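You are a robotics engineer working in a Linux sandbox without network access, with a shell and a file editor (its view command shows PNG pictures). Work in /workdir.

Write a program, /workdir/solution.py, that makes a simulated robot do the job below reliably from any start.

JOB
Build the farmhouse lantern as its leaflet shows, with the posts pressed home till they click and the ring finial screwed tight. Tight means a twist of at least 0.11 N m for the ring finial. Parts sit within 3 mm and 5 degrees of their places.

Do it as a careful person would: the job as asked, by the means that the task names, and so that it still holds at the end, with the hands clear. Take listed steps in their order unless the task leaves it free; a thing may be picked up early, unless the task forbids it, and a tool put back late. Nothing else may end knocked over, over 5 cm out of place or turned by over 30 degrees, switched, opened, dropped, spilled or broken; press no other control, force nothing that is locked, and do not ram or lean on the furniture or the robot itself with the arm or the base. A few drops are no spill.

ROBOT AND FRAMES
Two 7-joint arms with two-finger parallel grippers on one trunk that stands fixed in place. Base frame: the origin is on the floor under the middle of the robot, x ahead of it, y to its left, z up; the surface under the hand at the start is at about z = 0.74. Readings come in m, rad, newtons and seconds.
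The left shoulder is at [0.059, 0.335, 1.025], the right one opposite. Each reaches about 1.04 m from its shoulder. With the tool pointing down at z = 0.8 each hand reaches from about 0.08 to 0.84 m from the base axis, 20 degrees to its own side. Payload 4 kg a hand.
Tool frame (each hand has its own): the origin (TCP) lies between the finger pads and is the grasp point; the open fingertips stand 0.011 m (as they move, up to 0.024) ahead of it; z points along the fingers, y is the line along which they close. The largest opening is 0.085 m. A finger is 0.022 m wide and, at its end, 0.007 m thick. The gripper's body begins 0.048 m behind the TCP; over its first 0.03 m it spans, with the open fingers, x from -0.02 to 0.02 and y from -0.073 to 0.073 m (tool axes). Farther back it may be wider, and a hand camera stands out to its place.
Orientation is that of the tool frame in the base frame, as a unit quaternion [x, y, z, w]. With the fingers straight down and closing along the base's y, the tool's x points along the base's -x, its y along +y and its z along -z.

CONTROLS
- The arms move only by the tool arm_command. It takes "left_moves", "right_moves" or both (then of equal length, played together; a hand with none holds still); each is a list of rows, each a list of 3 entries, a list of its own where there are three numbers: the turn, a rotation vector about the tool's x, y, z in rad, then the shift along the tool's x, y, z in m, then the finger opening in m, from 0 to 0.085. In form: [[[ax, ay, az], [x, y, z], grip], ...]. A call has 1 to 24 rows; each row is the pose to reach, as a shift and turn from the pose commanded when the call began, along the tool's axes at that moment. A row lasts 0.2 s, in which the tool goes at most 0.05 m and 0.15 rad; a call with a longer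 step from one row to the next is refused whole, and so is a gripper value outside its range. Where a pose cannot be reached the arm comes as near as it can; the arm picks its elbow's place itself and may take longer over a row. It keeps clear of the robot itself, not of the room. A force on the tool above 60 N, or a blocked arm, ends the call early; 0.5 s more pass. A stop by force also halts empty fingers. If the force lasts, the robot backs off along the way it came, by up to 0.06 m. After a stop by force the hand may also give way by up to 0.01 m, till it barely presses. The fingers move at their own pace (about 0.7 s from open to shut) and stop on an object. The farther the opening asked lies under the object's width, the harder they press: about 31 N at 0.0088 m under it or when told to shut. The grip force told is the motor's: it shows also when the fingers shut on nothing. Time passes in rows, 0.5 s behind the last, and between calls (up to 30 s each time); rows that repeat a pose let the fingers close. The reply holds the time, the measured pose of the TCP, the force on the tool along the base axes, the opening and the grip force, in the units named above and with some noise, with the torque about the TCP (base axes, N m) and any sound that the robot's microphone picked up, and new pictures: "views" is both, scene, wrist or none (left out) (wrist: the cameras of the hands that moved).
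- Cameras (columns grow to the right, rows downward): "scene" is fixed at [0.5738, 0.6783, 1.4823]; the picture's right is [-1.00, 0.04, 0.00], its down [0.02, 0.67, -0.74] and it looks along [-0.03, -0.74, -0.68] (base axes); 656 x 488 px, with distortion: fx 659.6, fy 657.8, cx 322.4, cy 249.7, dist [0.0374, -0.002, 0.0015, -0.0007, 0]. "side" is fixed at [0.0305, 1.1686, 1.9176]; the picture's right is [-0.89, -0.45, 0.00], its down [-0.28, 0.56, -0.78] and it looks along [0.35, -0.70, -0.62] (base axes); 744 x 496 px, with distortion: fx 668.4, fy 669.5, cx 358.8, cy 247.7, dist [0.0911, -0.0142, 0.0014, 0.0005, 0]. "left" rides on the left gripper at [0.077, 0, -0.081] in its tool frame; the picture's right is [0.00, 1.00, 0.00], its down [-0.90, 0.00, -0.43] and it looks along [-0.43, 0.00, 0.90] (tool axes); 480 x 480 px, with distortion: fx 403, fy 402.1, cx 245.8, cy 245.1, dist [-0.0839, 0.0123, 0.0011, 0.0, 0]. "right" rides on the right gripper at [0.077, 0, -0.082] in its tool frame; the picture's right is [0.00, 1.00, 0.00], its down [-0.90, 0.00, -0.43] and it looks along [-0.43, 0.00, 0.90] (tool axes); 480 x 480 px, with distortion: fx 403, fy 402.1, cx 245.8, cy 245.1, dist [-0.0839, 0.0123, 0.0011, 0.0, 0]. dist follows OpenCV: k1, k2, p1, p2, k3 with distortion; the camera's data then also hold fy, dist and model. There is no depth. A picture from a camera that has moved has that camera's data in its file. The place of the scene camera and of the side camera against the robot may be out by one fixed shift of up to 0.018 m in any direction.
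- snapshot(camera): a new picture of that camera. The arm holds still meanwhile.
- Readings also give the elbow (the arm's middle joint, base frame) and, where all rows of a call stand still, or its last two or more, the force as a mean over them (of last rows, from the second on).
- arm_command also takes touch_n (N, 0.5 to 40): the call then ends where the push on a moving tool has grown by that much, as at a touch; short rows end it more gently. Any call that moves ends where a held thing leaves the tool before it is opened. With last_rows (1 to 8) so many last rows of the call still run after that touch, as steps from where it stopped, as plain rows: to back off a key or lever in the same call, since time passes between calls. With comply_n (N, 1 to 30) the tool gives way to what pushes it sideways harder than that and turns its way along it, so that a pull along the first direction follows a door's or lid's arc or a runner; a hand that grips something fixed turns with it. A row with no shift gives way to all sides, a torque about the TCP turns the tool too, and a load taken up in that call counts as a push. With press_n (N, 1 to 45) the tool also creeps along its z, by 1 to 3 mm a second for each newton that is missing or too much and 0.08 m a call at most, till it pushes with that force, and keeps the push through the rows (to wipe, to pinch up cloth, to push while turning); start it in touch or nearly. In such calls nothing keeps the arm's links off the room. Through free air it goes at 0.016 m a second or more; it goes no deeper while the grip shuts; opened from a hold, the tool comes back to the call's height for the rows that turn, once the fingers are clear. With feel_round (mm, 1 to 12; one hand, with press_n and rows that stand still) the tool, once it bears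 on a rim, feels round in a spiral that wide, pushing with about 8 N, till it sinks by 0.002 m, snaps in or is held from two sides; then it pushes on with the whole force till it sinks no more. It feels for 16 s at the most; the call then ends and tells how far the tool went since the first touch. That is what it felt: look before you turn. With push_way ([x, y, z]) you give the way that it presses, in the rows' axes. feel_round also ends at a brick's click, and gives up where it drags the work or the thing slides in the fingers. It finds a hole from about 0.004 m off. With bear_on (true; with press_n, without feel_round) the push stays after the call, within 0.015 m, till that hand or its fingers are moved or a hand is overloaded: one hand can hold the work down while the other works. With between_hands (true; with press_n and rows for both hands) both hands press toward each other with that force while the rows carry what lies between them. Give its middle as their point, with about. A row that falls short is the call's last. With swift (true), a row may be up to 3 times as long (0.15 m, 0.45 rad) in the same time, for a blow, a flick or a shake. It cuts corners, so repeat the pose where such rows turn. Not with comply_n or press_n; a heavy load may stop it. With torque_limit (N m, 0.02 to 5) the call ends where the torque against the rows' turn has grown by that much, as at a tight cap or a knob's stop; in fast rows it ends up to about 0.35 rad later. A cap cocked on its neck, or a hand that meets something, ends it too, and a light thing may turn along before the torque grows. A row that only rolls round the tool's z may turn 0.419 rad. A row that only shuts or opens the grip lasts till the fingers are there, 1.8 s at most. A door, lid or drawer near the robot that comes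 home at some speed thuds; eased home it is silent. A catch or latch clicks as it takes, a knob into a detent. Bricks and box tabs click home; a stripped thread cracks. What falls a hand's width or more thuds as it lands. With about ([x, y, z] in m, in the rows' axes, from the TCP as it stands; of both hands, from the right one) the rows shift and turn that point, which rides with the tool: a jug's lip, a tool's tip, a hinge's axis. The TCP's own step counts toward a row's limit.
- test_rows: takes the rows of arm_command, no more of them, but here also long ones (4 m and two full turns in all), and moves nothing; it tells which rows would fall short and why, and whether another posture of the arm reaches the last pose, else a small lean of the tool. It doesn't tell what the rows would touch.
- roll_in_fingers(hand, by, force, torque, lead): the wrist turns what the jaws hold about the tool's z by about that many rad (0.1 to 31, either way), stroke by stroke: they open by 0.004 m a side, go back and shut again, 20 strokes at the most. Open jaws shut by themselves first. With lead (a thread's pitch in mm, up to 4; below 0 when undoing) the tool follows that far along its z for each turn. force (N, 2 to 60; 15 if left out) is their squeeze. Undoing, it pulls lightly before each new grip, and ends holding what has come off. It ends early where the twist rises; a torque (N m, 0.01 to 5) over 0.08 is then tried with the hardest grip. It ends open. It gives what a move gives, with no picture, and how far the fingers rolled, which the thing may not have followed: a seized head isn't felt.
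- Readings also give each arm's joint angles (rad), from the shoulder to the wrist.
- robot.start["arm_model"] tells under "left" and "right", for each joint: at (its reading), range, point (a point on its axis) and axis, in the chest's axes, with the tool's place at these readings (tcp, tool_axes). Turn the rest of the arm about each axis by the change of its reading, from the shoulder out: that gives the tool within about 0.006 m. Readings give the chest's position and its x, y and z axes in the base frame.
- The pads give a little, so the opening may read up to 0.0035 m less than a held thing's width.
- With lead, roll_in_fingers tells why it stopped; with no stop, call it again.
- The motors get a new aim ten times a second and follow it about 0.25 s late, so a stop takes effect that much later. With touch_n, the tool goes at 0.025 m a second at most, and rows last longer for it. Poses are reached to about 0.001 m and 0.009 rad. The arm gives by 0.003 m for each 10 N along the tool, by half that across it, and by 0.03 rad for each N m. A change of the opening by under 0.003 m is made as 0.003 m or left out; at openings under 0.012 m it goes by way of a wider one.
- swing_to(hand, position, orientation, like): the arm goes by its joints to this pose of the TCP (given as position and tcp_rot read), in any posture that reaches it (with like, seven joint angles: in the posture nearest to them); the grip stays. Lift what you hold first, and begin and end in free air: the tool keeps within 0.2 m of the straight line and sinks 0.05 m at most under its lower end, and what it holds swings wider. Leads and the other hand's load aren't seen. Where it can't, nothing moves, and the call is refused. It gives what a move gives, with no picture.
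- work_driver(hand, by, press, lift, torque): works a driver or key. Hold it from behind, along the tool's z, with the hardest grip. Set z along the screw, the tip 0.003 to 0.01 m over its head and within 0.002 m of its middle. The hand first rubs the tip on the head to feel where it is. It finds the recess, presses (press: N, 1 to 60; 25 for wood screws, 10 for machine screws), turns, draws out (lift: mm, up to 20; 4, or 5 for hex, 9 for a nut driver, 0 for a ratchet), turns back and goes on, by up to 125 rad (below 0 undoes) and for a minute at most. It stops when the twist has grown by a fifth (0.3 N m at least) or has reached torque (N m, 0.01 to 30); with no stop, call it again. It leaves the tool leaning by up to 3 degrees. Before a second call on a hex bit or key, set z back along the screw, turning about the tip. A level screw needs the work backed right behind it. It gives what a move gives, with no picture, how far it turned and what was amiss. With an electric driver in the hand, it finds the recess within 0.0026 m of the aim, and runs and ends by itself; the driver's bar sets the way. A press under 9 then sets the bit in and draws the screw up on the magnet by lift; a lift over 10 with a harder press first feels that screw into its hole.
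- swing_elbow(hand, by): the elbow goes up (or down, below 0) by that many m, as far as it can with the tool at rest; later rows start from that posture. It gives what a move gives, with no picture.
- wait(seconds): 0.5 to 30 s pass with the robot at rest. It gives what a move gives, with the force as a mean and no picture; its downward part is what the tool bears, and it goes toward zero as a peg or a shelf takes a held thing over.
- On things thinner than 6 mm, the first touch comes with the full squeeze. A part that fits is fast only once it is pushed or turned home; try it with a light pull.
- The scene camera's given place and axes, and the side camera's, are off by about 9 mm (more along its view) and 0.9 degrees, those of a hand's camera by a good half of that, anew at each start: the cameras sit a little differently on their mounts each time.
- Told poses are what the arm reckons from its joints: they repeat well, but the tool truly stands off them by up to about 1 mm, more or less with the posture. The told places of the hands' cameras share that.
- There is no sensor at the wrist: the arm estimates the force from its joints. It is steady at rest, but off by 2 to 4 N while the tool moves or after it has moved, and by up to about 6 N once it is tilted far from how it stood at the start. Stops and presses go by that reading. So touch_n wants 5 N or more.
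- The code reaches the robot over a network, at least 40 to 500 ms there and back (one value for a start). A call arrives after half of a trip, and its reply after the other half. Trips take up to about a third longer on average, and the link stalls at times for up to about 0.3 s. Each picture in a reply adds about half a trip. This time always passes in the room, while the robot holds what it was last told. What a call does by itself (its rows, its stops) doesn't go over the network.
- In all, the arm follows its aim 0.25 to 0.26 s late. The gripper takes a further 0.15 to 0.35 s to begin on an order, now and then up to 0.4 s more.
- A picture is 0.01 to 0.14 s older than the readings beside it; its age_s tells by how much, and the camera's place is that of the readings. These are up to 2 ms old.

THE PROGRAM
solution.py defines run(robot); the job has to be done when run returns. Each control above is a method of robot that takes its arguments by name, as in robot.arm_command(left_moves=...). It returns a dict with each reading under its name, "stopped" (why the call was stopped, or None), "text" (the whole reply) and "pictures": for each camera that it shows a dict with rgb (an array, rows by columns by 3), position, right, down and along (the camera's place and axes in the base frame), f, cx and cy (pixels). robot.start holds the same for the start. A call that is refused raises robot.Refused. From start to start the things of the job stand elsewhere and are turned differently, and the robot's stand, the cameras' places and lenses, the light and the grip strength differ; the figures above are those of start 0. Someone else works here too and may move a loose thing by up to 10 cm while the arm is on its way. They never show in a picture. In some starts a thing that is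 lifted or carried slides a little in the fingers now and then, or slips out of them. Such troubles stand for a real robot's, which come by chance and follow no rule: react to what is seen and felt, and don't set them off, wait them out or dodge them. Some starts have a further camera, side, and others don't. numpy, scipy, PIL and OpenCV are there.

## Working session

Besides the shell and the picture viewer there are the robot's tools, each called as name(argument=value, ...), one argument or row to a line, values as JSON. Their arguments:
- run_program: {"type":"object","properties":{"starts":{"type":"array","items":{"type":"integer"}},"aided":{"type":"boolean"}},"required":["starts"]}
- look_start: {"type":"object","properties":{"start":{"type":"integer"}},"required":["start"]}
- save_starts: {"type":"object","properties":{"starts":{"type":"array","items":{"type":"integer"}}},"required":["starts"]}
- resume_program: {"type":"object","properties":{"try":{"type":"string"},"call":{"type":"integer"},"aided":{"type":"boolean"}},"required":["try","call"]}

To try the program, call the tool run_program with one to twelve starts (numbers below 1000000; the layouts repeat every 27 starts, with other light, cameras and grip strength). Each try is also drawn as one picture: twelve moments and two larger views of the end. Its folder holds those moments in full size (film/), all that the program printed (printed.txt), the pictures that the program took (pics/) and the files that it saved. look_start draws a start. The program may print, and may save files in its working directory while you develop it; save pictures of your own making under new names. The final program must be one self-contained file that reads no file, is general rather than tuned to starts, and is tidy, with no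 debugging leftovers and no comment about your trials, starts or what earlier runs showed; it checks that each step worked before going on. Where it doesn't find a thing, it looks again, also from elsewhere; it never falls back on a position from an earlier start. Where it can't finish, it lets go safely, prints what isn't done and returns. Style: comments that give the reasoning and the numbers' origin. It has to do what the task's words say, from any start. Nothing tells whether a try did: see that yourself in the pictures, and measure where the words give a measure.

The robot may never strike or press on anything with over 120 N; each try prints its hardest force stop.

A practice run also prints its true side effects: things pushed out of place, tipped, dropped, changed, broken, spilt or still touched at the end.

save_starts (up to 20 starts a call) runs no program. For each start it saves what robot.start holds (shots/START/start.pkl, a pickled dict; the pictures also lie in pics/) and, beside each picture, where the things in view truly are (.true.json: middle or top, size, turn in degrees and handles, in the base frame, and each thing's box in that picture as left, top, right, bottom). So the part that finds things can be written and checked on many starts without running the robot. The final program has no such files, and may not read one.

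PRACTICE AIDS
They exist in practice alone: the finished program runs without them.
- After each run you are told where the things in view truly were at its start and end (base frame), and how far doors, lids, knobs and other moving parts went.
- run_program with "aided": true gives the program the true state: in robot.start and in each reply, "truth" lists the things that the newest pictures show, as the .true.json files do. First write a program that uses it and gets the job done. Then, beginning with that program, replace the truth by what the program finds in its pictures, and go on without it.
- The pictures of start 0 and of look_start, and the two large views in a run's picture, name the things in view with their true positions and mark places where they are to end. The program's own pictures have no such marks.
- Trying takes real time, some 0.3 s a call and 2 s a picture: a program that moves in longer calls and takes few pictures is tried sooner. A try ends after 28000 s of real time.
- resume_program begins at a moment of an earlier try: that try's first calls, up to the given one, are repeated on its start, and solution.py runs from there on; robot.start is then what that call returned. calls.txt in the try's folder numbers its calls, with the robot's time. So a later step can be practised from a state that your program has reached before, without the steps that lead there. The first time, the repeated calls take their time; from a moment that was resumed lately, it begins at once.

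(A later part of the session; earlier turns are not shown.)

run_program(
  starts=[212,214,217,218,219,220,222,223,224,228,232,234],
  aided=true,
)

```text
start 212: the program ran to its end; ended at 1227 s after 636 calls; force stops 0; side effects: none; picture: runs/029_start212/film.png
truly, at the start (base frame, m): candle holder middle [0.57, -0.255, 0.762], turned -90.0 degrees; boxwood candle ring middle [0.68, -0.255, 0.757], turned -90.0 degrees; pillar candle middle [0.795, -0.188, 0.788], turned 97.0 degrees; cross panel middle [0.575, 0.255, 0.813], turned -90.0 degrees; cross panel middle [0.64, 0.255, 0.813], turned -90.0 degrees; cross panel middle [0.705, 0.255, 0.813], turned -90.0 degrees; cross panel middle [0.77, 0.255, 0.813], turned -90.0 degrees; top frame middle [0.823, -0.42, 0.759], turned 145.0 degrees; lantern roof middle [0.571, -0.449, 0.79], turned 50.0 degrees; roof disc middle [0.555, 0.053, 0.762], turned -90.0 degrees; corner post middle [0.575, 0.125, 0.83], turned -90.0 degrees; corner post middle [0.64, 0.125, 0.83], turned -90.0 degrees; corner post middle [0.705, 0.125, 0.83], turned -90.0 degrees; corner post middle [0.77, 0.125, 0.83], turned -90.0 degrees; ring finial middle [0.507, -0.135, 0.753], turned -19.0 degrees; lantern base middle [0.66, -0.065, 0.761], turned -90.0 degrees
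truly, at the end (base frame, m): candle holder middle [0.66, -0.065, 0.774], turned -61.0 degrees; boxwood candle ring middle [0.66, -0.066, 0.781], turned -78.0 degrees; pillar candle middle [0.661, -0.065, 0.804], turned 111.0 degrees; cross panel middle [0.712, -0.065, 0.837], turned -90.0 degrees; cross panel middle [0.66, -0.013, 0.837], turned 0.0 degrees; cross panel middle [0.661, -0.118, 0.837], turned 0.0 degrees; cross panel middle [0.608, -0.066, 0.837], turned -90.0 degrees; top frame middle [0.661, -0.065, 0.909], turned 89.0 degrees; lantern roof middle [0.661, -0.065, 0.949], turned 88.0 degrees; roof disc middle [0.661, -0.066, 0.978], turned -46.0 degrees; corner post middle [0.609, -0.013, 0.838], turned -90.0 degrees; corner post middle [0.713, -0.013, 0.838], turned -91.0 degrees; corner post middle [0.608, -0.117, 0.838], turned -91.0 degrees; corner post middle [0.712, -0.117, 0.838], turned -90.0 degrees; ring finial middle [0.661, -0.065, 1.01], turned 19.0 degrees
mishaps 1 | [633 1213s] The lantern is built.

start 214: the program ran to its end; ended at 1708 s after 681 calls; force stops 0; side effects: none; picture: runs/029_start214/film.png
truly, at the start (base frame, m): candle holder middle [0.52, -0.305, 0.762], turned -90.0 degrees; boxwood candle ring middle [0.643, -0.253, 0.757], turned -96.0 degrees; pillar candle middle [0.749, -0.128, 0.788], turned -152.0 degrees; cross panel middle [0.525, 0.205, 0.813], turned -90.0 degrees; cross panel middle [0.59, 0.205, 0.813], turned -90.0 degrees; cross panel middle [0.655, 0.205, 0.813], turned -90.0 degrees; cross panel middle [0.72, 0.205, 0.813], turned -90.0 degrees; top frame middle [0.714, -0.501, 0.76], turned -14.0 degrees; lantern roof middle [0.477, -0.437, 0.79], turned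 -157.0 degrees; roof disc middle [0.505, 0.003, 0.762], turned -90.0 degrees; corner post middle [0.525, 0.075, 0.83], turned -90.0 degrees; corner post middle [0.59, 0.075, 0.83], turned -90.0 degrees; corner post middle [0.655, 0.075, 0.83], turned -90.0 degrees; corner post middle [0.72, 0.075, 0.83], turned -90.0 degrees; ring finial middle [0.71, -0.375, 0.76], turned -23.0 degrees; lantern base middle [0.61, -0.115, 0.761], turned -90.0 degrees
truly, at the end (base frame, m): candle holder middle [0.611, -0.114, 0.774], turned -72.0 degrees; boxwood candle ring middle [0.611, -0.116, 0.781], turned -63.0 degrees; pillar candle middle [0.611, -0.114, 0.804], turned -21.0 degrees; cross panel middle [0.676, 0.013, 0.761], turned -81.0 degrees; cross panel middle [0.662, -0.115, 0.837], turned -90.0 degrees; cross panel middle [0.61, -0.063, 0.837], turned 0.0 degrees; cross panel middle [0.61, -0.167, 0.837], turned 0.0 degrees; top frame middle [0.714, -0.501, 0.76], turned -14.0 degrees; lantern roof middle [0.477, -0.437, 0.79], turned -157.0 degrees; roof disc middle [0.505, 0.003, 0.762], turned -90.0 degrees; corner post middle [0.558, -0.063, 0.838], turned -90.0 degrees; corner post middle [0.558, -0.167, 0.838], turned 180.0 degrees; corner post middle [0.662, -0.063, 0.838], turned -90.0 degrees; corner post middle [0.662, -0.167, 0.838], turned -90.0 degrees; ring finial middle [0.71, -0.375, 0.76], turned -23.0 degrees
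mishaps 18 | [679 1702s] Not done: panel 4, and the steps after it.

start 217: the program ran to its end; ended at 1173 s after 455 calls; force stops 0; side effects: none; picture: runs/029_start217/film.png
truly, at the start (base frame, m): candle holder middle [0.571, -0.225, 0.762], turned 105.0 degrees; boxwood candle ring middle [0.68, -0.205, 0.757], turned -90.0 degrees; pillar candle middle [0.8, -0.019, 0.788], turned -154.0 degrees; cross panel middle [0.575, 0.305, 0.813], turned -90.0 degrees; cross panel middle [0.64, 0.305, 0.813], turned -90.0 degrees; cross panel middle [0.705, 0.305, 0.813], turned -90.0 degrees; cross panel middle [0.77, 0.305, 0.813], turned -90.0 degrees; top frame middle [0.828, -0.343, 0.758], turned -24.0 degrees; lantern roof middle [0.582, -0.399, 0.79], turned -127.0 degrees; roof disc middle [0.555, 0.103, 0.762], turned -90.0 degrees; corner post middle [0.575, 0.175, 0.83], turned -90.0 degrees; corner post middle [0.64, 0.175, 0.83], turned -90.0 degrees; corner post middle [0.705, 0.175, 0.83], turned -90.0 degrees; corner post middle [0.77, 0.175, 0.83], turned -90.0 degrees; ring finial middle [0.504, -0.137, 0.752], turned -140.0 degrees; lantern base middle [0.66, -0.015, 0.761], turned -90.0 degrees
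truly, at the end (base frame, m): candle holder middle [0.66, -0.014, 0.774], turned 116.0 degrees; boxwood candle ring middle [0.659, -0.014, 0.781], turned -60.0 degrees; pillar candle middle [0.66, -0.015, 0.804], turned -170.0 degrees; cross panel middle [0.575, 0.305, 0.813], turned -90.0 degrees; cross panel middle [0.64, 0.305, 0.813], turned -90.0 degrees; cross panel middle [0.705, 0.305, 0.813], turned -90.0 degrees; cross panel middle [0.77, 0.305, 0.813], turned -90.0 degrees; top frame middle [0.828, -0.343, 0.758], turned -24.0 degrees; lantern roof middle [0.582, -0.399, 0.79], turned -127.0 degrees; roof disc middle [0.555, 0.103, 0.762], turned -90.0 degrees; corner post middle [0.607, 0.038, 0.838], turned -90.0 degrees; corner post middle [0.61, -0.065, 0.838], turned 60.0 degrees; corner post middle [0.711, 0.038, 0.838], turned -90.0 degrees; corner post middle [0.712, -0.066, 0.838], turned -89.0 degrees; ring finial middle [0.504, -0.137, 0.752], turned -140.0 degrees
mishaps 14 | [452 1167s] Not done: pressing post 4 home, and the steps after it.

start 218: the program ran to its end; ended at 1679 s after 787 calls; force stops 0; side effects: none; picture: runs/029_start218/film.png
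truly, at the start (base frame, m): candle holder middle [0.521, -0.323, 0.762], turned 165.0 degrees; boxwood candle ring middle [0.684, -0.282, 0.757], turned -80.0 degrees; pillar candle middle [0.736, -0.175, 0.788], turned -105.0 degrees; cross panel middle [0.525, 0.205, 0.813], turned -90.0 degrees; cross panel middle [0.59, 0.205, 0.813], turned -90.0 degrees; cross panel middle [0.655, 0.205, 0.813], turned -90.0 degrees; cross panel middle [0.72, 0.205, 0.813], turned -90.0 degrees; top frame middle [0.742, -0.494, 0.759], turned 157.0 degrees; lantern roof middle [0.552, -0.499, 0.79], turned 105.0 degrees; roof disc middle [0.505, 0.003, 0.762], turned -90.0 degrees; corner post middle [0.525, 0.075, 0.83], turned -90.0 degrees; corner post middle [0.59, 0.075, 0.83], turned -90.0 degrees; corner post middle [0.655, 0.075, 0.83], turned -90.0 degrees; corner post middle [0.72, 0.075, 0.83], turned -90.0 degrees; ring finial middle [0.596, -0.284, 0.756], turned 32.0 degrees; lantern base middle [0.61, -0.115, 0.761], turned -90.0 degrees
truly, at the end (base frame, m): candle holder middle [0.611, -0.114, 0.774], turned 122.0 degrees; boxwood candle ring middle [0.611, -0.115, 0.781], turned -66.0 degrees; pillar candle middle [0.611, -0.114, 0.804], turned 35.0 degrees; cross panel middle [0.663, -0.115, 0.837], turned -91.0 degrees; cross panel middle [0.559, -0.114, 0.837], turned -90.0 degrees; cross panel middle [0.61, -0.063, 0.837], turned 0.0 degrees; cross panel middle [0.61, -0.167, 0.837], turned 0.0 degrees; top frame middle [0.611, -0.114, 0.909], turned 179.0 degrees; lantern roof middle [0.611, -0.115, 0.949], turned 89.0 degrees; roof disc middle [0.612, -0.115, 0.978], turned 51.0 degrees; corner post middle [0.559, -0.062, 0.838], turned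 -90.0 degrees; corner post middle [0.559, -0.166, 0.838], turned -90.0 degrees; corner post middle [0.663, -0.063, 0.838], turned -90.0 degrees; corner post middle [0.663, -0.167, 0.838], turned -90.0 degrees; ring finial middle [0.611, -0.115, 1.01], turned 114.0 degrees
mishaps 6 | [784 1664s] The lantern is built.

start 219: the program ran to its end; ended at 1840 s after 790 calls; force stops 0; side effects: none; picture: runs/029_start219/film.png
truly, at the start (base frame, m): candle holder middle [0.534, -0.233, 0.762], turned 167.0 degrees; boxwood candle ring middle [0.63, -0.205, 0.757], turned -90.0 degrees; pillar candle middle [0.742, -0.148, 0.788], turned -173.0 degrees; cross panel middle [0.525, 0.305, 0.813], turned -90.0 degrees; cross panel middle [0.59, 0.305, 0.813], turned -90.0 degrees; cross panel middle [0.655, 0.305, 0.813], turned -90.0 degrees; cross panel middle [0.72, 0.305, 0.813], turned -90.0 degrees; top frame middle [0.68, -0.389, 0.76], turned 6.0 degrees; lantern roof middle [0.45, -0.355, 0.788], turned -78.0 degrees; roof disc middle [0.505, 0.103, 0.762], turned -90.0 degrees; corner post middle [0.525, 0.175, 0.83], turned -90.0 degrees; corner post middle [0.59, 0.175, 0.83], turned -90.0 degrees; corner post middle [0.655, 0.175, 0.83], turned -90.0 degrees; corner post middle [0.72, 0.175, 0.83], turned -90.0 degrees; ring finial middle [0.572, -0.315, 0.756], turned 121.0 degrees; lantern base middle [0.61, -0.015, 0.761], turned -90.0 degrees
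truly, at the end (base frame, m): candle holder middle [0.611, -0.014, 0.774], turned 150.0 degrees; boxwood candle ring middle [0.611, -0.016, 0.781], turned -51.0 degrees; pillar candle middle [0.61, -0.014, 0.804], turned -152.0 degrees; cross panel middle [0.559, -0.015, 0.837], turned -90.0 degrees; cross panel middle [0.61, 0.037, 0.837], turned 0.0 degrees; cross panel middle [0.61, -0.068, 0.837], turned 0.0 degrees; cross panel middle [0.662, -0.015, 0.837], turned -90.0 degrees; top frame middle [0.611, -0.015, 0.909], turned -1.0 degrees; lantern roof middle [0.611, -0.015, 0.949], turned -92.0 degrees; roof disc middle [0.61, -0.016, 0.978], turned -123.0 degrees; corner post middle [0.559, 0.037, 0.838], turned -91.0 degrees; corner post middle [0.663, 0.037, 0.838], turned -90.0 degrees; corner post middle [0.662, -0.067, 0.838], turned -87.0 degrees; corner post middle [0.558, -0.067, 0.838], turned 90.0 degrees; ring finial middle [0.611, -0.015, 1.01], turned -60.0 degrees
mishaps 8 | [787 1825s] The lantern is built.

start 220: the program ran to its end; ended at 1870 s after 732 calls; force stops 0; side effects: none; picture: runs/029_start220/film.png
truly, at the start (base frame, m): candle holder middle [0.619, -0.252, 0.762], turned -156.0 degrees; boxwood candle ring middle [0.716, -0.241, 0.757], turned 176.0 degrees; pillar candle middle [0.777, -0.094, 0.788], turned 108.0 degrees; cross panel middle [0.575, 0.255, 0.813], turned -90.0 degrees; cross panel middle [0.64, 0.255, 0.813], turned -90.0 degrees; cross panel middle [0.705, 0.255, 0.813], turned -90.0 degrees; cross panel middle [0.77, 0.255, 0.813], turned -90.0 degrees; top frame middle [0.839, -0.419, 0.757], turned 72.0 degrees; lantern roof middle [0.541, -0.394, 0.79], turned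 130.0 degrees; roof disc middle [0.555, 0.053, 0.762], turned -90.0 degrees; corner post middle [0.575, 0.125, 0.83], turned -90.0 degrees; corner post middle [0.64, 0.125, 0.83], turned -90.0 degrees; corner post middle [0.705, 0.125, 0.83], turned -90.0 degrees; corner post middle [0.77, 0.125, 0.83], turned -90.0 degrees; ring finial middle [0.506, -0.247, 0.751], turned 168.0 degrees; lantern base middle [0.66, -0.065, 0.761], turned -90.0 degrees
truly, at the end (base frame, m): candle holder middle [0.66, -0.065, 0.774], turned -124.0 degrees; boxwood candle ring middle [0.66, -0.065, 0.781], turned -167.0 degrees; pillar candle middle [0.66, -0.066, 0.804], turned -113.0 degrees; cross panel middle [0.712, -0.065, 0.837], turned -90.0 degrees; cross panel middle [0.66, -0.013, 0.837], turned 0.0 degrees; cross panel middle [0.66, -0.117, 0.837], turned 0.0 degrees; cross panel middle [0.608, -0.065, 0.837], turned -90.0 degrees; top frame middle [0.66, -0.065, 0.909], turned 90.0 degrees; lantern roof middle [0.66, -0.065, 0.949], turned 180.0 degrees; roof disc middle [0.62, 0.035, 0.754], turned 131.0 degrees; corner post middle [0.608, -0.013, 0.838], turned -90.0 degrees; corner post middle [0.608, -0.117, 0.838], turned -90.0 degrees; corner post middle [0.712, -0.013, 0.838], turned -90.0 degrees; corner post middle [0.712, -0.117, 0.838], turned -90.0 degrees; ring finial middle [0.506, -0.247, 0.751], turned 168.0 degrees
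mishaps 15 | [730 1863s] Not done: disc, and the steps after it.

start 222: the program ran to its end; ended at 1598 s after 738 calls; force stops 0; side effects: none; picture: runs/029_start222/film.png
truly, at the start (base frame, m): candle holder middle [0.508, -0.236, 0.762], turned -105.0 degrees; boxwood candle ring middle [0.63, -0.205, 0.757], turned -90.0 degrees; pillar candle middle [0.737, -0.063, 0.788], turned -83.0 degrees; cross panel middle [0.525, 0.305, 0.813], turned -90.0 degrees; cross panel middle [0.59, 0.305, 0.813], turned -90.0 degrees; cross panel middle [0.655, 0.305, 0.813], turned -90.0 degrees; cross panel middle [0.72, 0.305, 0.813], turned -90.0 degrees; top frame middle [0.762, -0.356, 0.76], turned -11.0 degrees; lantern roof middle [0.47, -0.389, 0.79], turned 89.0 degrees; roof disc middle [0.505, 0.103, 0.762], turned -90.0 degrees; corner post middle [0.525, 0.175, 0.83], turned -90.0 degrees; corner post middle [0.59, 0.175, 0.83], turned -90.0 degrees; corner post middle [0.655, 0.175, 0.83], turned -90.0 degrees; corner post middle [0.72, 0.175, 0.83], turned -90.0 degrees; ring finial middle [0.604, -0.335, 0.756], turned 129.0 degrees; lantern base middle [0.61, -0.015, 0.761], turned -90.0 degrees
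truly, at the end (base frame, m): candle holder middle [0.609, -0.016, 0.774], turned -103.0 degrees; boxwood candle ring middle [0.611, -0.015, 0.781], turned -77.0 degrees; pillar candle middle [0.61, -0.016, 0.804], turned -67.0 degrees; cross panel middle [0.558, -0.016, 0.837], turned -90.0 degrees; cross panel middle [0.61, 0.036, 0.837], turned 0.0 degrees; cross panel middle [0.61, -0.068, 0.837], turned 0.0 degrees; cross panel middle [0.662, -0.016, 0.837], turned -90.0 degrees; top frame middle [0.61, -0.016, 0.909], turned 0.0 degrees; lantern roof middle [0.609, -0.016, 0.949], turned 89.0 degrees; roof disc middle [0.609, -0.017, 0.978], turned -121.0 degrees; corner post middle [0.558, 0.037, 0.838], turned -91.0 degrees; corner post middle [0.662, 0.037, 0.838], turned -90.0 degrees; corner post middle [0.558, -0.067, 0.838], turned 89.0 degrees; corner post middle [0.662, -0.067, 0.838], turned -90.0 degrees; ring finial middle [0.609, -0.016, 1.01], turned -73.0 degrees
mishaps 5 | [735 1584s] The lantern is built.

start 223: the program ran to its end; ended at 1268 s after 543 calls; force stops 0; side effects: none; picture: runs/029_start223/film.png
truly, at the start (base frame, m): candle holder middle [0.454, -0.371, 0.759], turned -148.0 degrees; boxwood candle ring middle [0.636, -0.309, 0.757], turned -96.0 degrees; pillar candle middle [0.743, -0.237, 0.788], turned -134.0 degrees; cross panel middle [0.525, 0.155, 0.813], turned -90.0 degrees; cross panel middle [0.59, 0.155, 0.813], turned -90.0 degrees; cross panel middle [0.655, 0.155, 0.813], turned -90.0 degrees; cross panel middle [0.72, 0.155, 0.813], turned -90.0 degrees; top frame middle [0.718, -0.586, 0.759], turned -26.0 degrees; lantern roof middle [0.531, -0.598, 0.789],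 turned 115.0 degrees; roof disc middle [0.505, -0.047, 0.762], turned -90.0 degrees; corner post middle [0.525, 0.025, 0.83], turned -90.0 degrees; corner post middle [0.59, 0.025, 0.83], turned -90.0 degrees; corner post middle [0.655, 0.025, 0.83], turned -90.0 degrees; corner post middle [0.72, 0.025, 0.83], turned -90.0 degrees; ring finial middle [0.532, -0.367, 0.756], turned -151.0 degrees; lantern base middle [0.61, -0.165, 0.761], turned -90.0 degrees
truly, at the end (base frame, m): candle holder middle [0.611, -0.164, 0.774], turned -138.0 degrees; boxwood candle ring middle [0.611, -0.166, 0.781], turned -82.0 degrees; pillar candle middle [0.61, -0.165, 0.804], turned -118.0 degrees; cross panel middle [0.662, -0.164, 0.837], turned -90.0 degrees; cross panel middle [0.61, -0.217, 0.837], turned -180.0 degrees; cross panel middle [0.61, -0.113, 0.837], turned 0.0 degrees; cross panel middle [0.818, 0.263, 0.748], turned 7.0 degrees; top frame middle [0.718, -0.586, 0.759], turned -26.0 degrees; lantern roof middle [0.531, -0.598, 0.789], turned 115.0 degrees; roof disc middle [0.505, -0.047, 0.762], turned -90.0 degrees; corner post middle [0.662, -0.217, 0.838], turned -90.0 degrees; corner post middle [0.558, -0.113, 0.838], turned -90.0 degrees; corner post middle [0.558, -0.217, 0.838], turned 180.0 degrees; corner post middle [0.662, -0.113, 0.838], turned -90.0 degrees; ring finial middle [0.532, -0.367, 0.756], turned -151.0 degrees
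mishaps 12 | [541 1261s] Not done: panel 4, and the steps after it.

start 224: the program ran to its end; ended at 1496 s after 621 calls; force stops 0; side effects: none; picture: runs/029_start224/film.png
truly, at the start (base frame, m): candle holder middle [0.534, -0.291, 0.762], turned -114.0 degrees; boxwood candle ring middle [0.742, -0.256, 0.757], turned 116.0 degrees; pillar candle middle [0.802, -0.103, 0.788], turned -150.0 degrees; cross panel middle [0.575, 0.255, 0.813], turned -90.0 degrees; cross panel middle [0.64, 0.255, 0.813], turned -90.0 degrees; cross panel middle [0.705, 0.255, 0.813], turned -90.0 degrees; cross panel middle [0.77, 0.255, 0.813], turned -90.0 degrees; top frame middle [0.796, -0.441, 0.759], turned -16.0 degrees; lantern roof middle [0.595, -0.42, 0.79], turned 144.0 degrees; roof disc middle [0.555, 0.053, 0.762], turned -90.0 degrees; corner post middle [0.575, 0.125, 0.83], turned -90.0 degrees; corner post middle [0.64, 0.125, 0.83], turned -90.0 degrees; corner post middle [0.705, 0.125, 0.83], turned -90.0 degrees; corner post middle [0.77, 0.125, 0.83], turned -90.0 degrees; ring finial middle [0.59, -0.179, 0.756], turned -18.0 degrees; lantern base middle [0.66, -0.065, 0.761], turned -90.0 degrees
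truly, at the end (base frame, m): candle holder middle [0.659, -0.065, 0.774], turned -84.0 degrees; boxwood candle ring middle [0.659, -0.065, 0.781], turned 132.0 degrees; pillar candle middle [0.659, -0.065, 0.804], turned -134.0 degrees; cross panel middle [0.712, -0.065, 0.837], turned -90.0 degrees; cross panel middle [0.659, -0.014, 0.837], turned 0.0 degrees; cross panel middle [0.66, -0.118, 0.837], turned 0.0 degrees; cross panel middle [0.608, -0.066, 0.837], turned -89.0 degrees; top frame middle [0.66, -0.065, 0.909], turned 0.0 degrees; lantern roof middle [0.66, -0.065, 0.949], turned -180.0 degrees; roof disc middle [0.66, -0.065, 0.978], turned -44.0 degrees; corner post middle [0.608, -0.013, 0.838], turned -90.0 degrees; corner post middle [0.608, -0.117, 0.838], turned -90.0 degrees; corner post middle [0.712, -0.013, 0.838], turned -90.0 degrees; corner post middle [0.712, -0.117, 0.838], turned -90.0 degrees; ring finial middle [0.621, -0.158, 0.756], turned 18.0 degrees
mishaps 11 | [619 1489s] Not done: ring finial, and the steps after it.

start 228: the program ran to its end; ended at 1510 s after 528 calls; force stops 0; side effects: none; picture: runs/029_start228/film.png
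truly, at the start (base frame, m): candle holder middle [0.51, -0.081, 0.761], turned -102.0 degrees; boxwood candle ring middle [0.673, -0.154, 0.757], turned -173.0 degrees; pillar candle middle [0.77, -0.129, 0.788], turned -85.0 degrees; cross panel middle [0.575, 0.305, 0.813], turned -90.0 degrees; cross panel middle [0.64, 0.305, 0.813], turned -90.0 degrees; cross panel middle [0.705, 0.305, 0.813], turned -90.0 degrees; cross panel middle [0.77, 0.305, 0.813], turned -90.0 degrees; top frame middle [0.734, -0.42, 0.759], turned 82.0 degrees; lantern roof middle [0.54, -0.313, 0.79], turned 54.0 degrees; roof disc middle [0.555, 0.103, 0.762], turned -90.0 degrees; corner post middle [0.575, 0.175, 0.83], turned -90.0 degrees; corner post middle [0.64, 0.175, 0.83], turned -90.0 degrees; corner post middle [0.705, 0.175, 0.83], turned -90.0 degrees; corner post middle [0.77, 0.175, 0.83], turned -90.0 degrees; ring finial middle [0.646, 0.107, 0.756], turned -114.0 degrees; lantern base middle [0.66, -0.015, 0.761], turned -90.0 degrees
truly, at the end (base frame, m): candle holder middle [0.659, -0.015, 0.774], turned -72.0 degrees; boxwood candle ring middle [0.659, -0.016, 0.781], turned -172.0 degrees; pillar candle middle [0.659, -0.015, 0.804], turned -72.0 degrees; cross panel middle [0.712, -0.015, 0.837], turned -90.0 degrees; cross panel middle [0.659, 0.037, 0.837], turned 0.0 degrees; cross panel middle [0.66, -0.067, 0.837], turned 0.0 degrees; cross panel middle [0.644, 0.115, 0.761], turned -77.0 degrees; top frame middle [0.734, -0.42, 0.759], turned 82.0 degrees; lantern roof middle [0.54, -0.313, 0.79], turned 54.0 degrees; roof disc middle [0.551, 0.103, 0.762], turned -90.0 degrees; corner post middle [0.608, 0.037, 0.838], turned -91.0 degrees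; corner post middle [0.608, -0.067, 0.838], turned -90.0 degrees; corner post middle [0.712, 0.037, 0.838], turned -91.0 degrees; corner post middle [0.712, -0.067, 0.838], turned -90.0 degrees; ring finial middle [0.621, -0.195, 0.756], turned 31.0 degrees
mishaps 11 | [526 1503s] Not done: panel 4, and the steps after it.

start 232: the program ran to its end; ended at 1620 s after 665 calls; force stops 0; side effects: none; picture: runs/029_start232/film.png
truly, at the start (base frame, m): candle holder middle [0.508, -0.075, 0.76], turned -124.0 degrees; boxwood candle ring middle [0.68, -0.1, 0.757], turned 170.0 degrees; pillar candle middle [0.799, -0.02, 0.788], turned 132.0 degrees; cross panel middle [0.575, 0.355, 0.813], turned -90.0 degrees; cross panel middle [0.64, 0.355, 0.813], turned -90.0 degrees; cross panel middle [0.705, 0.355, 0.813], turned -90.0 degrees; cross panel middle [0.77, 0.355, 0.813], turned -90.0 degrees; top frame middle [0.815, -0.319, 0.759], turned -59.0 degrees; lantern roof middle [0.534, -0.291, 0.79], turned -180.0 degrees; roof disc middle [0.555, 0.153, 0.762], turned -90.0 degrees; corner post middle [0.575, 0.225, 0.83], turned -90.0 degrees; corner post middle [0.64, 0.225, 0.83], turned -90.0 degrees; corner post middle [0.705, 0.225, 0.83], turned -90.0 degrees; corner post middle [0.77, 0.225, 0.83], turned -90.0 degrees; ring finial middle [0.538, 0.225, 0.776], turned 87.0 degrees; lantern base middle [0.66, 0.035, 0.761], turned -90.0 degrees
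truly, at the end (base frame, m): candle holder middle [0.66, 0.036, 0.774], turned 132.0 degrees; boxwood candle ring middle [0.659, 0.035, 0.781], turned -159.0 degrees; pillar candle middle [0.659, 0.036, 0.804], turned 119.0 degrees; cross panel middle [0.712, 0.034, 0.837], turned 90.0 degrees; cross panel middle [0.66, 0.087, 0.837], turned 180.0 degrees; cross panel middle [0.66, -0.017, 0.837], turned -180.0 degrees; cross panel middle [0.608, 0.035, 0.837], turned 90.0 degrees; top frame middle [0.66, 0.034, 0.909], turned 0.0 degrees; lantern roof middle [0.66, 0.035, 0.949], turned 90.0 degrees; roof disc middle [0.66, 0.034, 0.978], turned -120.0 degrees; corner post middle [0.712, 0.087, 0.838], turned -90.0 degrees; corner post middle [0.608, 0.087, 0.838], turned -90.0 degrees; corner post middle [0.712, -0.017, 0.838], turned -90.0 degrees; corner post middle [0.608, -0.017, 0.838], turned -90.0 degrees; ring finial middle [0.627, 0.119, 0.763], turned 94.0 degrees
mishaps 12 | [663 1608s] Not done: ring finial, and the steps after it.

start 234: the program ran to its end; ended at 1566 s after 599 calls; force stops 0; side effects: none; picture: runs/029_start234/film.png
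truly, at the start (base frame, m): candle holder middle [0.547, -0.273, 0.762], turned -10.0 degrees; boxwood candle ring middle [0.654, -0.203, 0.757], turned -92.0 degrees; pillar candle middle [0.74, -0.255, 0.788], turned -90.0 degrees; cross panel middle [0.525, 0.255, 0.813], turned -90.0 degrees; cross panel middle [0.59, 0.255, 0.813], turned -90.0 degrees; cross panel middle [0.655, 0.255, 0.813], turned -90.0 degrees; cross panel middle [0.72, 0.255, 0.813], turned -90.0 degrees; top frame middle [0.762, -0.423, 0.76], turned -40.0 degrees; lantern roof middle [0.577, -0.468, 0.79], turned -163.0 degrees; roof disc middle [0.505, 0.053, 0.762], turned -90.0 degrees; corner post middle [0.525, 0.125, 0.83], turned -90.0 degrees; corner post middle [0.59, 0.125, 0.83], turned -90.0 degrees; corner post middle [0.655, 0.125, 0.83], turned -90.0 degrees; corner post middle [0.72, 0.125, 0.83], turned -90.0 degrees; ring finial middle [0.467, 0.127, 0.756], turned 4.0 degrees; lantern base middle [0.61, -0.065, 0.761], turned -90.0 degrees
truly, at the end (base frame, m): candle holder middle [0.61, -0.065, 0.774], turned 11.0 degrees; boxwood candle ring middle [0.609, -0.067, 0.781], turned -92.0 degrees; pillar candle middle [0.61, -0.065, 0.804], turned -70.0 degrees; cross panel middle [0.61, -0.117, 0.837], turned 0.0 degrees; cross panel middle [0.59, 0.255, 0.813], turned -90.0 degrees; cross panel middle [0.612, -0.009, 0.816], turned 13.0 degrees; cross panel middle [0.663, -0.064, 0.837], turned -90.0 degrees; top frame middle [0.762, -0.423, 0.76], turned -40.0 degrees; lantern roof middle [0.577, -0.468, 0.79], turned -163.0 degrees; roof disc middle [0.505, 0.053, 0.762], turned -90.0 degrees; corner post middle [0.558, -0.013, 0.838], turned -90.0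 degrees; corner post middle [0.662, -0.013, 0.838], turned -90.0 degrees; corner post middle [0.558, -0.117, 0.838], turned -90.0 degrees; corner post middle [0.662, -0.117, 0.838], turned -90.0 degrees; ring finial middle [0.299, 0.109, 0.747], turned 176.0 degrees
solution.py:911: RuntimeWarning: invalid value encountered in sqrt
  return ahead * along + np.sqrt(self.upper ** 2 - ahead ** 2) * (np.cos(swivel) * above + np.sin(swivel) * outward)
mishaps 20 | [597 1560s] Not done: panel 3, and the steps after it.
```

```bash
cd /workdir; for r in 212 214 217 218 219 220 222 223 224 228 232 234; do echo "== $r"; grep -v "     \|done: [cwpt]" runs/029_start$r/log.txt | cut -c1-130 | awk '{k=$0; sub(/^\[[^]]*\] /,"",k); if(k==p){c++} else {if(c)print "   x" c+1; print; c=0}; p=k} END{if(c)print "   x" c+1}'; done
```

```text
== 212
[19 62s] done: finding the parts
[105 218s] done: making room round the base
[438 828s] done: roof
[467 892s] done: disc
[633 1213s] done: ring finial
[633 1213s] The lantern is built.
== 214
[18 61s] done: finding the parts
[57 148s] wreath: FORCED DROP of the wreath at 0.25 [ 0.64 -0.22  0.81]
[116 257s] candle: FORCED DROP of the candle at 0.74 [ 0.7  -0.12  0.89]
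[188 423s] making room round the base: the ring finial can't be put on a bare spot
   x3
[253 581s] post 2: the post is no longer where it was
[392 850s] panel 1: FORCED DROP of the panel at 0.90 [0.55 0.03 1.23]
[422 944s] panel 1: stopped in row 6 (right hand): the held thing left the tool; the commanded pose is now the measured one
[547 1254s] panel 4: the panel can't be put on a bare spot
   x10
== 217
[23 99s] done: finding the parts
[101 212s] done: making room round the base
[141 280s] post 2: the post is no longer where it was
[185 376s] post 2: the post doesn't sit right
[246 518s] pressing post 3 home: stopped in row 5 (left hand): the held thing left the tool; the commanded pose is now the measure
[268 567s] post 4: FORCED DROP of the post at 0.98 [ 0.59 -0.05  1.07]
[339 748s] pressing post 4 home: the post doesn't click
[352 785s] pressing post 4 home: the fingers met something on their way down
   x6
[422 1057s] pressing post 4 home: stopped in row 5 (right hand): the held thing left the tool; the commanded pose is now the measu
[437 1114s] pressing post 4 home: the post doesn't click
   x2
== 218
[19 62s] done: finding the parts
[33 119s] candle holder: FORCED DROP of the candle holder at 0.81 [ 0.57 -0.25  0.85]
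[116 292s] candle: FORCED DROP of the candle at 0.83 [ 0.68 -0.15  0.89]
[178 434s] done: making room round the base
[461 966s] top frame: FORCED DROP of the top frame at 0.60 [ 0.74 -0.49  0.79]
[522 1106s] roof: FORCED DROP of the roof at 0.80 [ 0.61 -0.36  0.94]
[564 1211s] done: roof
[579 1249s] disc: FORCED DROP of the disc at 0.99 [ 0.55 -0.05  1.04]
[621 1351s] done: disc
[784 1664s] done: ring finial
[784 1664s] The lantern is built.
== 219
[20 66s] done: finding the parts
[34 119s] candle holder: FORCED DROP of the candle holder at 0.22 [ 0.56 -0.19  0.8 ]
[53 193s] candle holder: the candle holder is no longer where it was
[108 311s] wreath: FORCED DROP of the wreath at 0.49 [ 0.63 -0.11  0.81]
[177 439s] done: making room round the base
[225 520s] post 2: FORCED DROP of the post at 0.63 [0.71 0.1  1.  ]
[276 648s] pressing post 2 home: the fingers met something on their way down
[532 1189s] roof: FORCED DROP of the roof at 0.17 [ 0.48 -0.34  0.85]
[577 1313s] done: roof
[607 1383s] done: disc
[622 1426s] ring finial: FORCED DROP of the ring finial at 0.47 [ 0.71 -0.32  0.88]
[787 1825s] done: ring finial
[787 1825s] The lantern is built.
== 220
[19 67s] done: finding the parts
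[32 128s] candle holder: FORCED DROP of the candle holder at 0.34 [ 0.62 -0.25  0.8 ]
[89 272s] wreath: FORCED DROP of the wreath at 0.03 [ 0.71 -0.24  0.79]
[154 415s] candle: FORCED DROP of the candle at 0.35 [ 0.74 -0.08  0.85]
[232 597s] done: making room round the base
[292 703s] post 2: the post doesn't sit right
[497 1192s] top frame: FORCED DROP of the top frame at 0.99 [ 0.84 -0.42  0.79]
[567 1352s] done: roof
[583 1396s] disc: FORCED DROP of the disc at 0.73 [0.59 0.01 1.01]
[607 1467s] disc: the disc can't be put on a bare spot
   x9
[730 1863s] Not done: disc, and the steps after it.
== 222
[19 64s] done: finding the parts
[28 107s] candle holder: the candle holder is no longer where it was
[56 199s] candle holder: FORCED DROP of the candle holder at 0.52 [ 0.6  -0.16  0.81]
[165 406s] done: making room round the base
[281 602s] post 4: FORCED DROP of the post at 0.75 [0.56 0.01 1.1 ]
[508 1089s] done: roof
[538 1158s] done: disc
[551 1198s] ring finial: stopped (right hand): the held thing left the tool; the commanded pose is now the measured one
[735 1584s] done: ring finial
[735 1584s] The lantern is built.
== 223
[17 63s] done: finding the parts
[82 187s] candle: FORCED DROP of the candle at 0.25 [ 0.73 -0.23  0.84]
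[126 286s] done: making room round the base
[349 678s] panel 3: FORCED DROP of the panel at 0.25 [0.71 0.12 0.93]
[400 804s] panel 4: the panel can't be put on a bare spot
   x10
== 224
[24 103s] done: finding the parts
[99 204s] done: making room round the base
[360 711s] top frame: FORCED DROP of the top frame at 0.04 [ 0.8  -0.44  0.8 ]
[429 852s] done: roof
[458 916s] done: disc
[475 963s] ring finial: FORCED DROP of the ring finial at 0.15 [ 0.63 -0.21  0.96]
[499 1047s] ring finial: the ring finial can't be put on a bare spot
   x9
[619 1489s] Not done: ring finial, and the steps after it.
== 228
[16 64s] done: finding the parts
[30 129s] candle holder: FORCED DROP of the candle holder at 0.91 [ 0.6  -0.06  0.98]
[147 397s] done: making room round the base
[381 918s] panel 4: FORCED DROP of the panel at 0.95 [0.72 0.14 1.01]
[404 1020s] panel 4: the panel can't be put on a bare spot
   x9
== 232
[19 60s] done: finding the parts
[107 221s] done: making room round the base
[189 354s] post 3: FORCED DROP of the post at 0.60 [0.62 0.14 0.91]
[432 789s] roof: FORCED DROP of the roof at 0.76 [ 0.61 -0.19  0.93]
[472 880s] done: roof
[502 949s] done: disc
[516 977s] ring finial: FORCED DROP of the ring finial at 0.62 [0.61 0.17 0.99]
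[540 1076s] ring finial: the ring finial can't be put on a bare spot
   x9
[663 1608s] Not done: ring finial, and the steps after it.
== 234
[19 64s] done: finding the parts
[32 116s] candle holder: FORCED DROP of the candle holder at 0.74 [ 0.58 -0.2   0.84]
[111 256s] candle: FORCED DROP of the candle at 0.16 [ 0.73 -0.24  0.83]
[176 406s] making room round the base: FORCED DROP of the ring finial at 0.26 [0.47 0.1  0.94]
[185 431s] making room round the base: Found zero norm quaternions in `quat`.
Traceback (most recent call last):
  File "solution.py", line 2570, in persist
    self.recover(attempt)
    ~~~~~~~~~~~~^^^^^^^^^
  File "solution.py", line 2973, in new
    do(self, *a, **k); return old(self, *a, **k)
  File "solution.py", line 2616, in recover
    self.examine(part)
    ~~~~~~~~~~~~^^^^^^
  File "solution.py", line 2292, in examine
    if views := self.see(part.middle, 0.22) + self.see(part.middle, 0.22, along, 60):
  File "solution.py", line 2191, in see
    clear = (choice for choice in self.reachable(hand, tools, (changes ** 2).sum(1)) if space.gap(*choice[1:]) >= CLEAR)
  File "solution.py", line 2178, in reachable
    joints, strains = hand.postures(np.array(tools)[:, None])
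  File "solution.py", line 941, in postures
    ways = [self.backward(tools.reshape(-1, 4, 4), swivel, flip) for swivel in self.SWIVELS for flip in (1, -1)]
  File "solution.py", line 922, in backward
    M = (upper * Rotation.from_euler("ZY", second)).inv().as_matrix() @ tools[:, :3, :3]
  File "scipy/spatial/transform/_rotation.pyx", line 2692, in scipy.spatial.transform._rotation.Rotation.__mul__
  File "scipy/spatial/transform/_rotation.pyx", line 870, in scipy.spatial.transform._rotation.Rotation.__init__
ValueError: Found zero norm quaternions in `quat`.

[192 459s] done: making room round the base
[371 754s] panel 2: FORCED DROP of the panel at 0.61 [0.61 0.08 0.97]
[394 847s] panel 2: the panel can't be put on a bare spot
[404 906s] panel 2: Found zero norm quaternions in `quat`.
Traceback (most recent call last):
  File "solution.py", line 2570, in persist
    self.recover(attempt)
    ~~~~~~~~~~~~^^^^^^^^^
  File "solution.py", line 2973, in new
    do(self, *a, **k); return old(self, *a, **k)
  File "solution.py", line 2616, in recover
    self.examine(part)
    ~~~~~~~~~~~~^^^^^^
  File "solution.py", line 2292, in examine
    if views := self.see(part.middle, 0.22) + self.see(part.middle, 0.22, along, 60):
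  File "solution.py", line 2191, in see
    clear = (choice for choice in self.reachable(hand, tools, (changes ** 2).sum(1)) if space.gap(*choice[1:]) >= CLEAR)
  File "solution.py", line 2178, in reachable
    joints, strains = hand.postures(np.array(tools)[:, None])
  File "solution.py", line 941, in postures
    ways = [self.backward(tools.reshape(-1, 4, 4), swivel, flip) for swivel in self.SWIVELS for flip in (1, -1)]
  File "solution.py", line 922, in backward
    M = (upper * Rotation.from_euler("ZY", second)).inv().as_matrix() @ tools[:, :3, :3]
  File "scipy/spatial/transform/_rotation.pyx", line 2692, in scipy.spatial.transform._rotation.Rotation.__mul__
  File "scipy/spatial/transform/_rotation.pyx", line 870, in scipy.spatial.transform._rotation.Rotation.__init__
ValueError: Found zero norm quaternions in `quat`.

[417 948s] panel 2: the panel can't be put on a bare spot
   x2
[439 1044s] panel 2: Found zero norm quaternions in `quat`.
Traceback (most recent call last):
  File "solution.py", line 2570, in persist
    self.recover(attempt)
    ~~~~~~~~~~~~^^^^^^^^^
  File "solution.py", line 2973, in new
    do(self, *a, **k); return old(self, *a, **k)
  File "solution.py", line 2616, in recover
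    self.examine(part)
    ~~~~~~~~~~~~^^^^^^
  File "solution.py", line 2292, in examine
    if views := self.see(part.middle, 0.22) + self.see(part.middle, 0.22, along, 60):
  File "solution.py", line 2191, in see
    clear = (choice for choice in self.reachable(hand, tools, (changes ** 2).sum(1)) if space.gap(*choice[1:]) >= CLEAR)
  File "solution.py", line 2178, in reachable
    joints, strains = hand.postures(np.array(tools)[:, None])
  File "solution.py", line 941, in postures
    ways = [self.backward(tools.reshape(-1, 4, 4), swivel, flip) for swivel in self.SWIVELS for flip in (1, -1)]
  File "solution.py", line 922, in backward
    M = (upper * Rotation.from_euler("ZY", second)).inv().as_matrix() @ tools[:, :3, :3]
  File "scipy/spatial/transform/_rotation.pyx", line 2692, in scipy.spatial.transform._rotation.Rotation.__mul__
  File "scipy/spatial/transform/_rotation.pyx", line 870, in scipy.spatial.transform._rotation.Rotation.__init__
ValueError: Found zero norm quaternions in `quat`.

[492 1153s] panel 3: the panel can't be put on a bare spot
   x2
[514 1246s] panel 3: Found zero norm quaternions in `quat`.
Traceback (most recent call last):
  File "solution.py", line 2570, in persist
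    self.recover(attempt)
    ~~~~~~~~~~~~^^^^^^^^^
  File "solution.py", line 2973, in new
    do(self, *a, **k); return old(self, *a, **k)
  File "solution.py", line 2616, in recover
    self.examine(part)
    ~~~~~~~~~~~~^^^^^^
  File "solution.py", line 2292, in examine
    if views := self.see(part.middle, 0.22) + self.see(part.middle, 0.22, along, 60):
  File "solution.py", line 2191, in see
    clear = (choice for choice in self.reachable(hand, tools, (changes ** 2).sum(1)) if space.gap(*choice[1:]) >= CLEAR)
  File "solution.py", line 2178, in reachable
    joints, strains = hand.postures(np.array(tools)[:, None])
  File "solution.py", line 941, in postures
    ways = [self.backward(tools.reshape(-1, 4, 4), swivel, flip) for swivel in self.SWIVELS for flip in (1, -1)]
  File "solution.py", line 922, in backward
    M = (upper * Rotation.from_euler("ZY", second)).inv().as_matrix() @ tools[:, :3, :3]
  File "scipy/spatial/transform/_rotation.pyx", line 2692, in scipy.spatial.transform._rotation.Rotation.__mul__
  File "scipy/spatial/transform/_rotation.pyx", line 870, in scipy.spatial.transform._rotation.Rotation.__init__
ValueError: Found zero norm quaternions in `quat`.

[527 1287s] panel 3: the panel can't be put on a bare spot
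   x2
[549 1382s] panel 3: Found zero norm quaternions in `quat`.
Traceback (most recent call last):
  File "solution.py", line 2570, in persist
    self.recover(attempt)
    ~~~~~~~~~~~~^^^^^^^^^
  File "solution.py", line 2973, in new
    do(self, *a, **k); return old(self, *a, **k)
  File "solution.py", line 2616, in recover
    self.examine(part)
    ~~~~~~~~~~~~^^^^^^
  File "solution.py", line 2292, in examine
    if views := self.see(part.middle, 0.22) + self.see(part.middle, 0.22, along, 60):
  File "solution.py", line 2191, in see
    clear = (choice for choice in self.reachable(hand, tools, (changes ** 2).sum(1)) if space.gap(*choice[1:]) >= CLEAR)
  File "solution.py", line 2178, in reachable
    joints, strains = hand.postures(np.array(tools)[:, None])
  File "solution.py", line 941, in postures
    ways = [self.backward(tools.reshape(-1, 4, 4), swivel, flip) for swivel in self.SWIVELS for flip in (1, -1)]
  File "solution.py", line 922, in backward
    M = (upper * Rotation.from_euler("ZY", second)).inv().as_matrix() @ tools[:, :3, :3]
  File "scipy/spatial/transform/_rotation.pyx", line 2692, in scipy.spatial.transform._rotation.Rotation.__mul__
  File "scipy/spatial/transform/_rotation.pyx", line 870, in scipy.spatial.transform._rotation.Rotation.__init__
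ValueError: Found zero norm quaternions in `quat`.

[562 1424s] panel 3: the panel can't be put on a bare spot
   x2
[584 1519s] panel 3: Found zero norm quaternions in `quat`.
Traceback (most recent call last):
  File "solution.py", line 2570, in persist
    self.recover(attempt)
    ~~~~~~~~~~~~^^^^^^^^^
  File "solution.py", line 2973, in new
    do(self, *a, **k); return old(self, *a, **k)
  File "solution.py", line 2616, in recover
    self.examine(part)
    ~~~~~~~~~~~~^^^^^^
  File "solution.py", line 2292, in examine
    if views := self.see(part.middle, 0.22) + self.see(part.middle, 0.22, along, 60):
  File "solution.py", line 2191, in see
    clear = (choice for choice in self.reachable(hand, tools, (changes ** 2).sum(1)) if space.gap(*choice[1:]) >= CLEAR)
  File "solution.py", line 2178, in reachable
    joints, strains = hand.postures(np.array(tools)[:, None])
  File "solution.py", line 941, in postures
    ways = [self.backward(tools.reshape(-1, 4, 4), swivel, flip) for swivel in self.SWIVELS for flip in (1, -1)]
  File "solution.py", line 922, in backward
    M = (upper * Rotation.from_euler("ZY", second)).inv().as_matrix() @ tools[:, :3, :3]
  File "scipy/spatial/transform/_rotation.pyx", line 2692, in scipy.spatial.transform._rotation.Rotation.__mul__
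  File "scipy/spatial/transform/_rotation.pyx", line 870, in scipy.spatial.transform._rotation.Rotation.__init__
ValueError: Found zero norm quaternions in `quat`.

[597 1560s] panel 3: the panel can't be put on a bare spot
```

```bash
cd /workdir; cat dev/s17.py; for r in 214 223 228 234 220 224 232; do echo == $r; grep "refine_askew\|seek" runs/029_start$r/log.txt | tail -2 | cut -c1-210; done; grep -n "post" runs/029_start217/log.txt | sed -n '/FORCED/,/pressing/p' | cut -c1-230
```

```text
exec(open('/workdir/dev/snap.py').read())
ims=[]
for arg in sys.argv[1:]:
    run,n=arg.split(':');n=int(n);s=[s for s in snaps(run,'check') if s['n']==n][0]
    W=restore(run,s);p=W.part;v=view_at(W,n);T,e,_=W.scene.refine(p.kind,p.T,[v],[p],spread=2.5*MM)
    S=Sight(v,p.kind.shape,backwards(v.chain)+[T]);print(arg,round(e,2),apply(T,p.kind.shape.middle),T[:3,2],T[:3,1])
    ims.append(cv2.resize(draw(v,[S],3,'auto',0.6),(420,420)))
save(ims,3)
== 214
[655 1624s]      seek panel 1 9.5s [0.68 0.01 0.76] tilt 89 vs truth [-0.  -1.1 -2.9] tilt 88.8/89
[660 1644s]      refine_askew panel edges 0.84 colour [0.82 0.98] moved [ 0.04 -0.18 -0.4  -1.57  0.13 -0.3 ] vs truth [-0.3 -1.4 -1.2] tilt 88.6/89
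== 223
[515 1180s]      seek panel 1 8.3s [0.82 0.26 0.75] tilt 89 vs truth [ 1.9 -0.  -0.5] tilt 89.4/91
[520 1198s]      refine_askew panel edges 0.85 colour [0.83 1.  ] moved [ 0.02  0.1  -0.02  0.33 -1.33  0.21] vs truth [ 0.6 -0.4 -0.8] tilt 89.5/91
== 228
[502 1398s]      seek panel 1 30.3s [0.64 0.12 0.76] tilt 88 vs truth [ 0.2  1.1 -2.1] tilt 88.3/92
[507 1440s]      refine_askew panel edges 0.80 colour [0.84 0.97] moved [-0.14 -0.29  0.35 -0.51 -0.36  0.2 ] vs truth [ 0.5  0.9 -1.3] tilt 88.0/92
== 234
[582 1486s]      seek panel 0 25.9s 
[582 1486s]      seek panel 2 25.7s [0.59 0.25 0.81] tilt 0 vs truth [ 1.1 -0.6  0.4] tilt 0.1/0; [ 0.61 -0.01  0.81] tilt 77 vs truth [ 1.1 -0.1 -2.8] tilt 77.3/77
== 220
[705 1786s]      seek disc 1 1.1s [0.62 0.04 0.76] tilt 3 vs truth [-0.8  0.6  3.2] tilt 2.6/180
[710 1798s]      refine_askew disc edges 0.85 colour [0.92 0.97] moved [ 2.39  2.14  2.07  0.66  0.3  -3.77] vs truth [ 0.1  0.5 -0.5] tilt 1.6/180
== 224
[595 1410s]      seek ring finial 1 2.8s [ 0.62 -0.16  0.76] tilt 99 vs truth [ 0.3 -0.3 -0.5] tilt 98.8/99
[600 1425s]      refine_askew ring finial edges 0.90 colour [0.78 0.9 ] moved [ 0.02  0.34  0.06  0.43  0.13 -0.29] vs truth [ 0.9 -0.4 -0.6] tilt 98.8/99
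== 232
[638 1503s]      seek ring finial 1 12.9s [0.63 0.12 0.76] tilt 80 vs truth [-1.3 -0.1 -2.1] tilt 80.1/83
[643 1527s]      refine_askew ring finial edges 0.83 colour [0.76 0.86] moved [-1.85 -2.16  0.43  0.3  -1.22  0.62] vs truth [-0.8  0.7 -2.2] tilt 83.0/83
156:[268 567s] post 4: FORCED DROP of the post at 0.98 [ 0.59 -0.05  1.07]
158:[277 595s]      gauge_free post False agree 0.33 lantern 0.84 base [-0.03 -0.47 -0.09  0.45] error [0. 0. 0. 0. 0. 0.] vs truth [22.8  8.3 55.9] tilt 0.0/72
159:[279 604s]      strays post 3 views 10s colour 0.87 edges 0.78 at [ 0.58 -0.07  0.78] tilt 72 vs truth [-0.8 -0.5 -1.8] tilt 72.1/72
160:[279 604s]      seek post 1 20.4s [ 0.58 -0.07  0.78] tilt 72 vs truth [-0.8 -0.5 -1.8] tilt 72.1/72
161:[284 636s]      refine_askew post edges 0.93 colour [0.76 0.92] moved [-0.07 -0.1  -6.2   5.26 -1.71 -0.41] vs truth [-0.4 -1.9 -7. ] tilt 72.0/72
162:[284 636s]      way_round post -6.1 vs truth [-0.4 -1.9 -7. ] tilt 72.0/72
164:[291 659s]      refine_askew post edges 0.89 colour [0.78 0.89] moved [ 0.05  0.01  2.99 -1.68 -0.18  1.63] vs truth [-1.8 -0.4 -5.9] tilt 108.0/72
165:[291 659s]      way_round post 5.8 vs truth [-1.8 -0.4 -5.9] tilt 108.0/72
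166:[293 661s]      refine_askew post edges 0.88 colour [0.75 0.89] moved [ 0.05  0.58 -4.5  -0.8  -0.3   6.97] vs truth [-6.5  4.4 -7.9] tilt 108.6/72
167:[293 661s]      way_round post 2.5 vs truth [-6.5  4.4 -7.9] tilt 108.6/72
168:[295 664s]      refine_askew post edges 0.79 colour [0.66 0.65] moved [-0.1  -0.28  5.49 -1.47  0.45 -0.9 ] vs truth [-6.7  3.7 -6. ] tilt 108.3/72
169:[295 664s]      way_round post -1.7 vs truth [-6.7  3.7 -6. ] tilt 108.3/72
172:[304 682s]      gauge_held post agree 0.78 lantern 0.87 slid [-0.17 -9.81  0.57  9.36  0.13  2.7 ] base [-0.19 -0.83  0.13 -0.09] 1.0s
173:[307 686s]      gauge_held post agree 0.81 lantern 0.87 slid [-0.09  0.09 -0.02 -0.02 -0.    0.02] base [-0.17 -0.77  0.14 -0.08] 0.9s
174:[310 689s]      gauge_held post agree 0.77 lantern 0.87 slid [ 0.13  0.07 -0.   -0.04  0.02 -0.02] base [-0.18 -0.61  0.13 -0.03] 0.9s
176:[320 714s]      gauge_held post agree 0.87 lantern 0.85 slid [ 0.07  0.04  0.47 -0.17 -0.18  0.76] base [ 0.02 -0.89  0.11  0.19] 2.5s
178:[324 720s]      gauge_held post agree 0.85 lantern 0.87 slid [ 0.04 -0.17  0.01  0.1   0.06 -0.18] base [-0.02 -0.1  -0.17  0.07] 2.2s
182:[328 726s]      gauge_held post agree 0.84 lantern 0.85 slid [-0.05 -0.03  0.05  0.06  0.01 -0.03] base [-0.01  0.11  0.04 -0.31] 2.4s
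184:[332 733s]      gauge_free post True agree 0.88 lantern 0.85 base [-0.05 -0.29  0.06 -0.09] error [ 0.01 -0.01  0.04  0.03  0.43  0.17] vs truth [-0.5  1.  -1.1] tilt 0.0/180
185:[332 733s] done: post 4
190:[339 748s] pressing post 4 home: the post doesn't click
```

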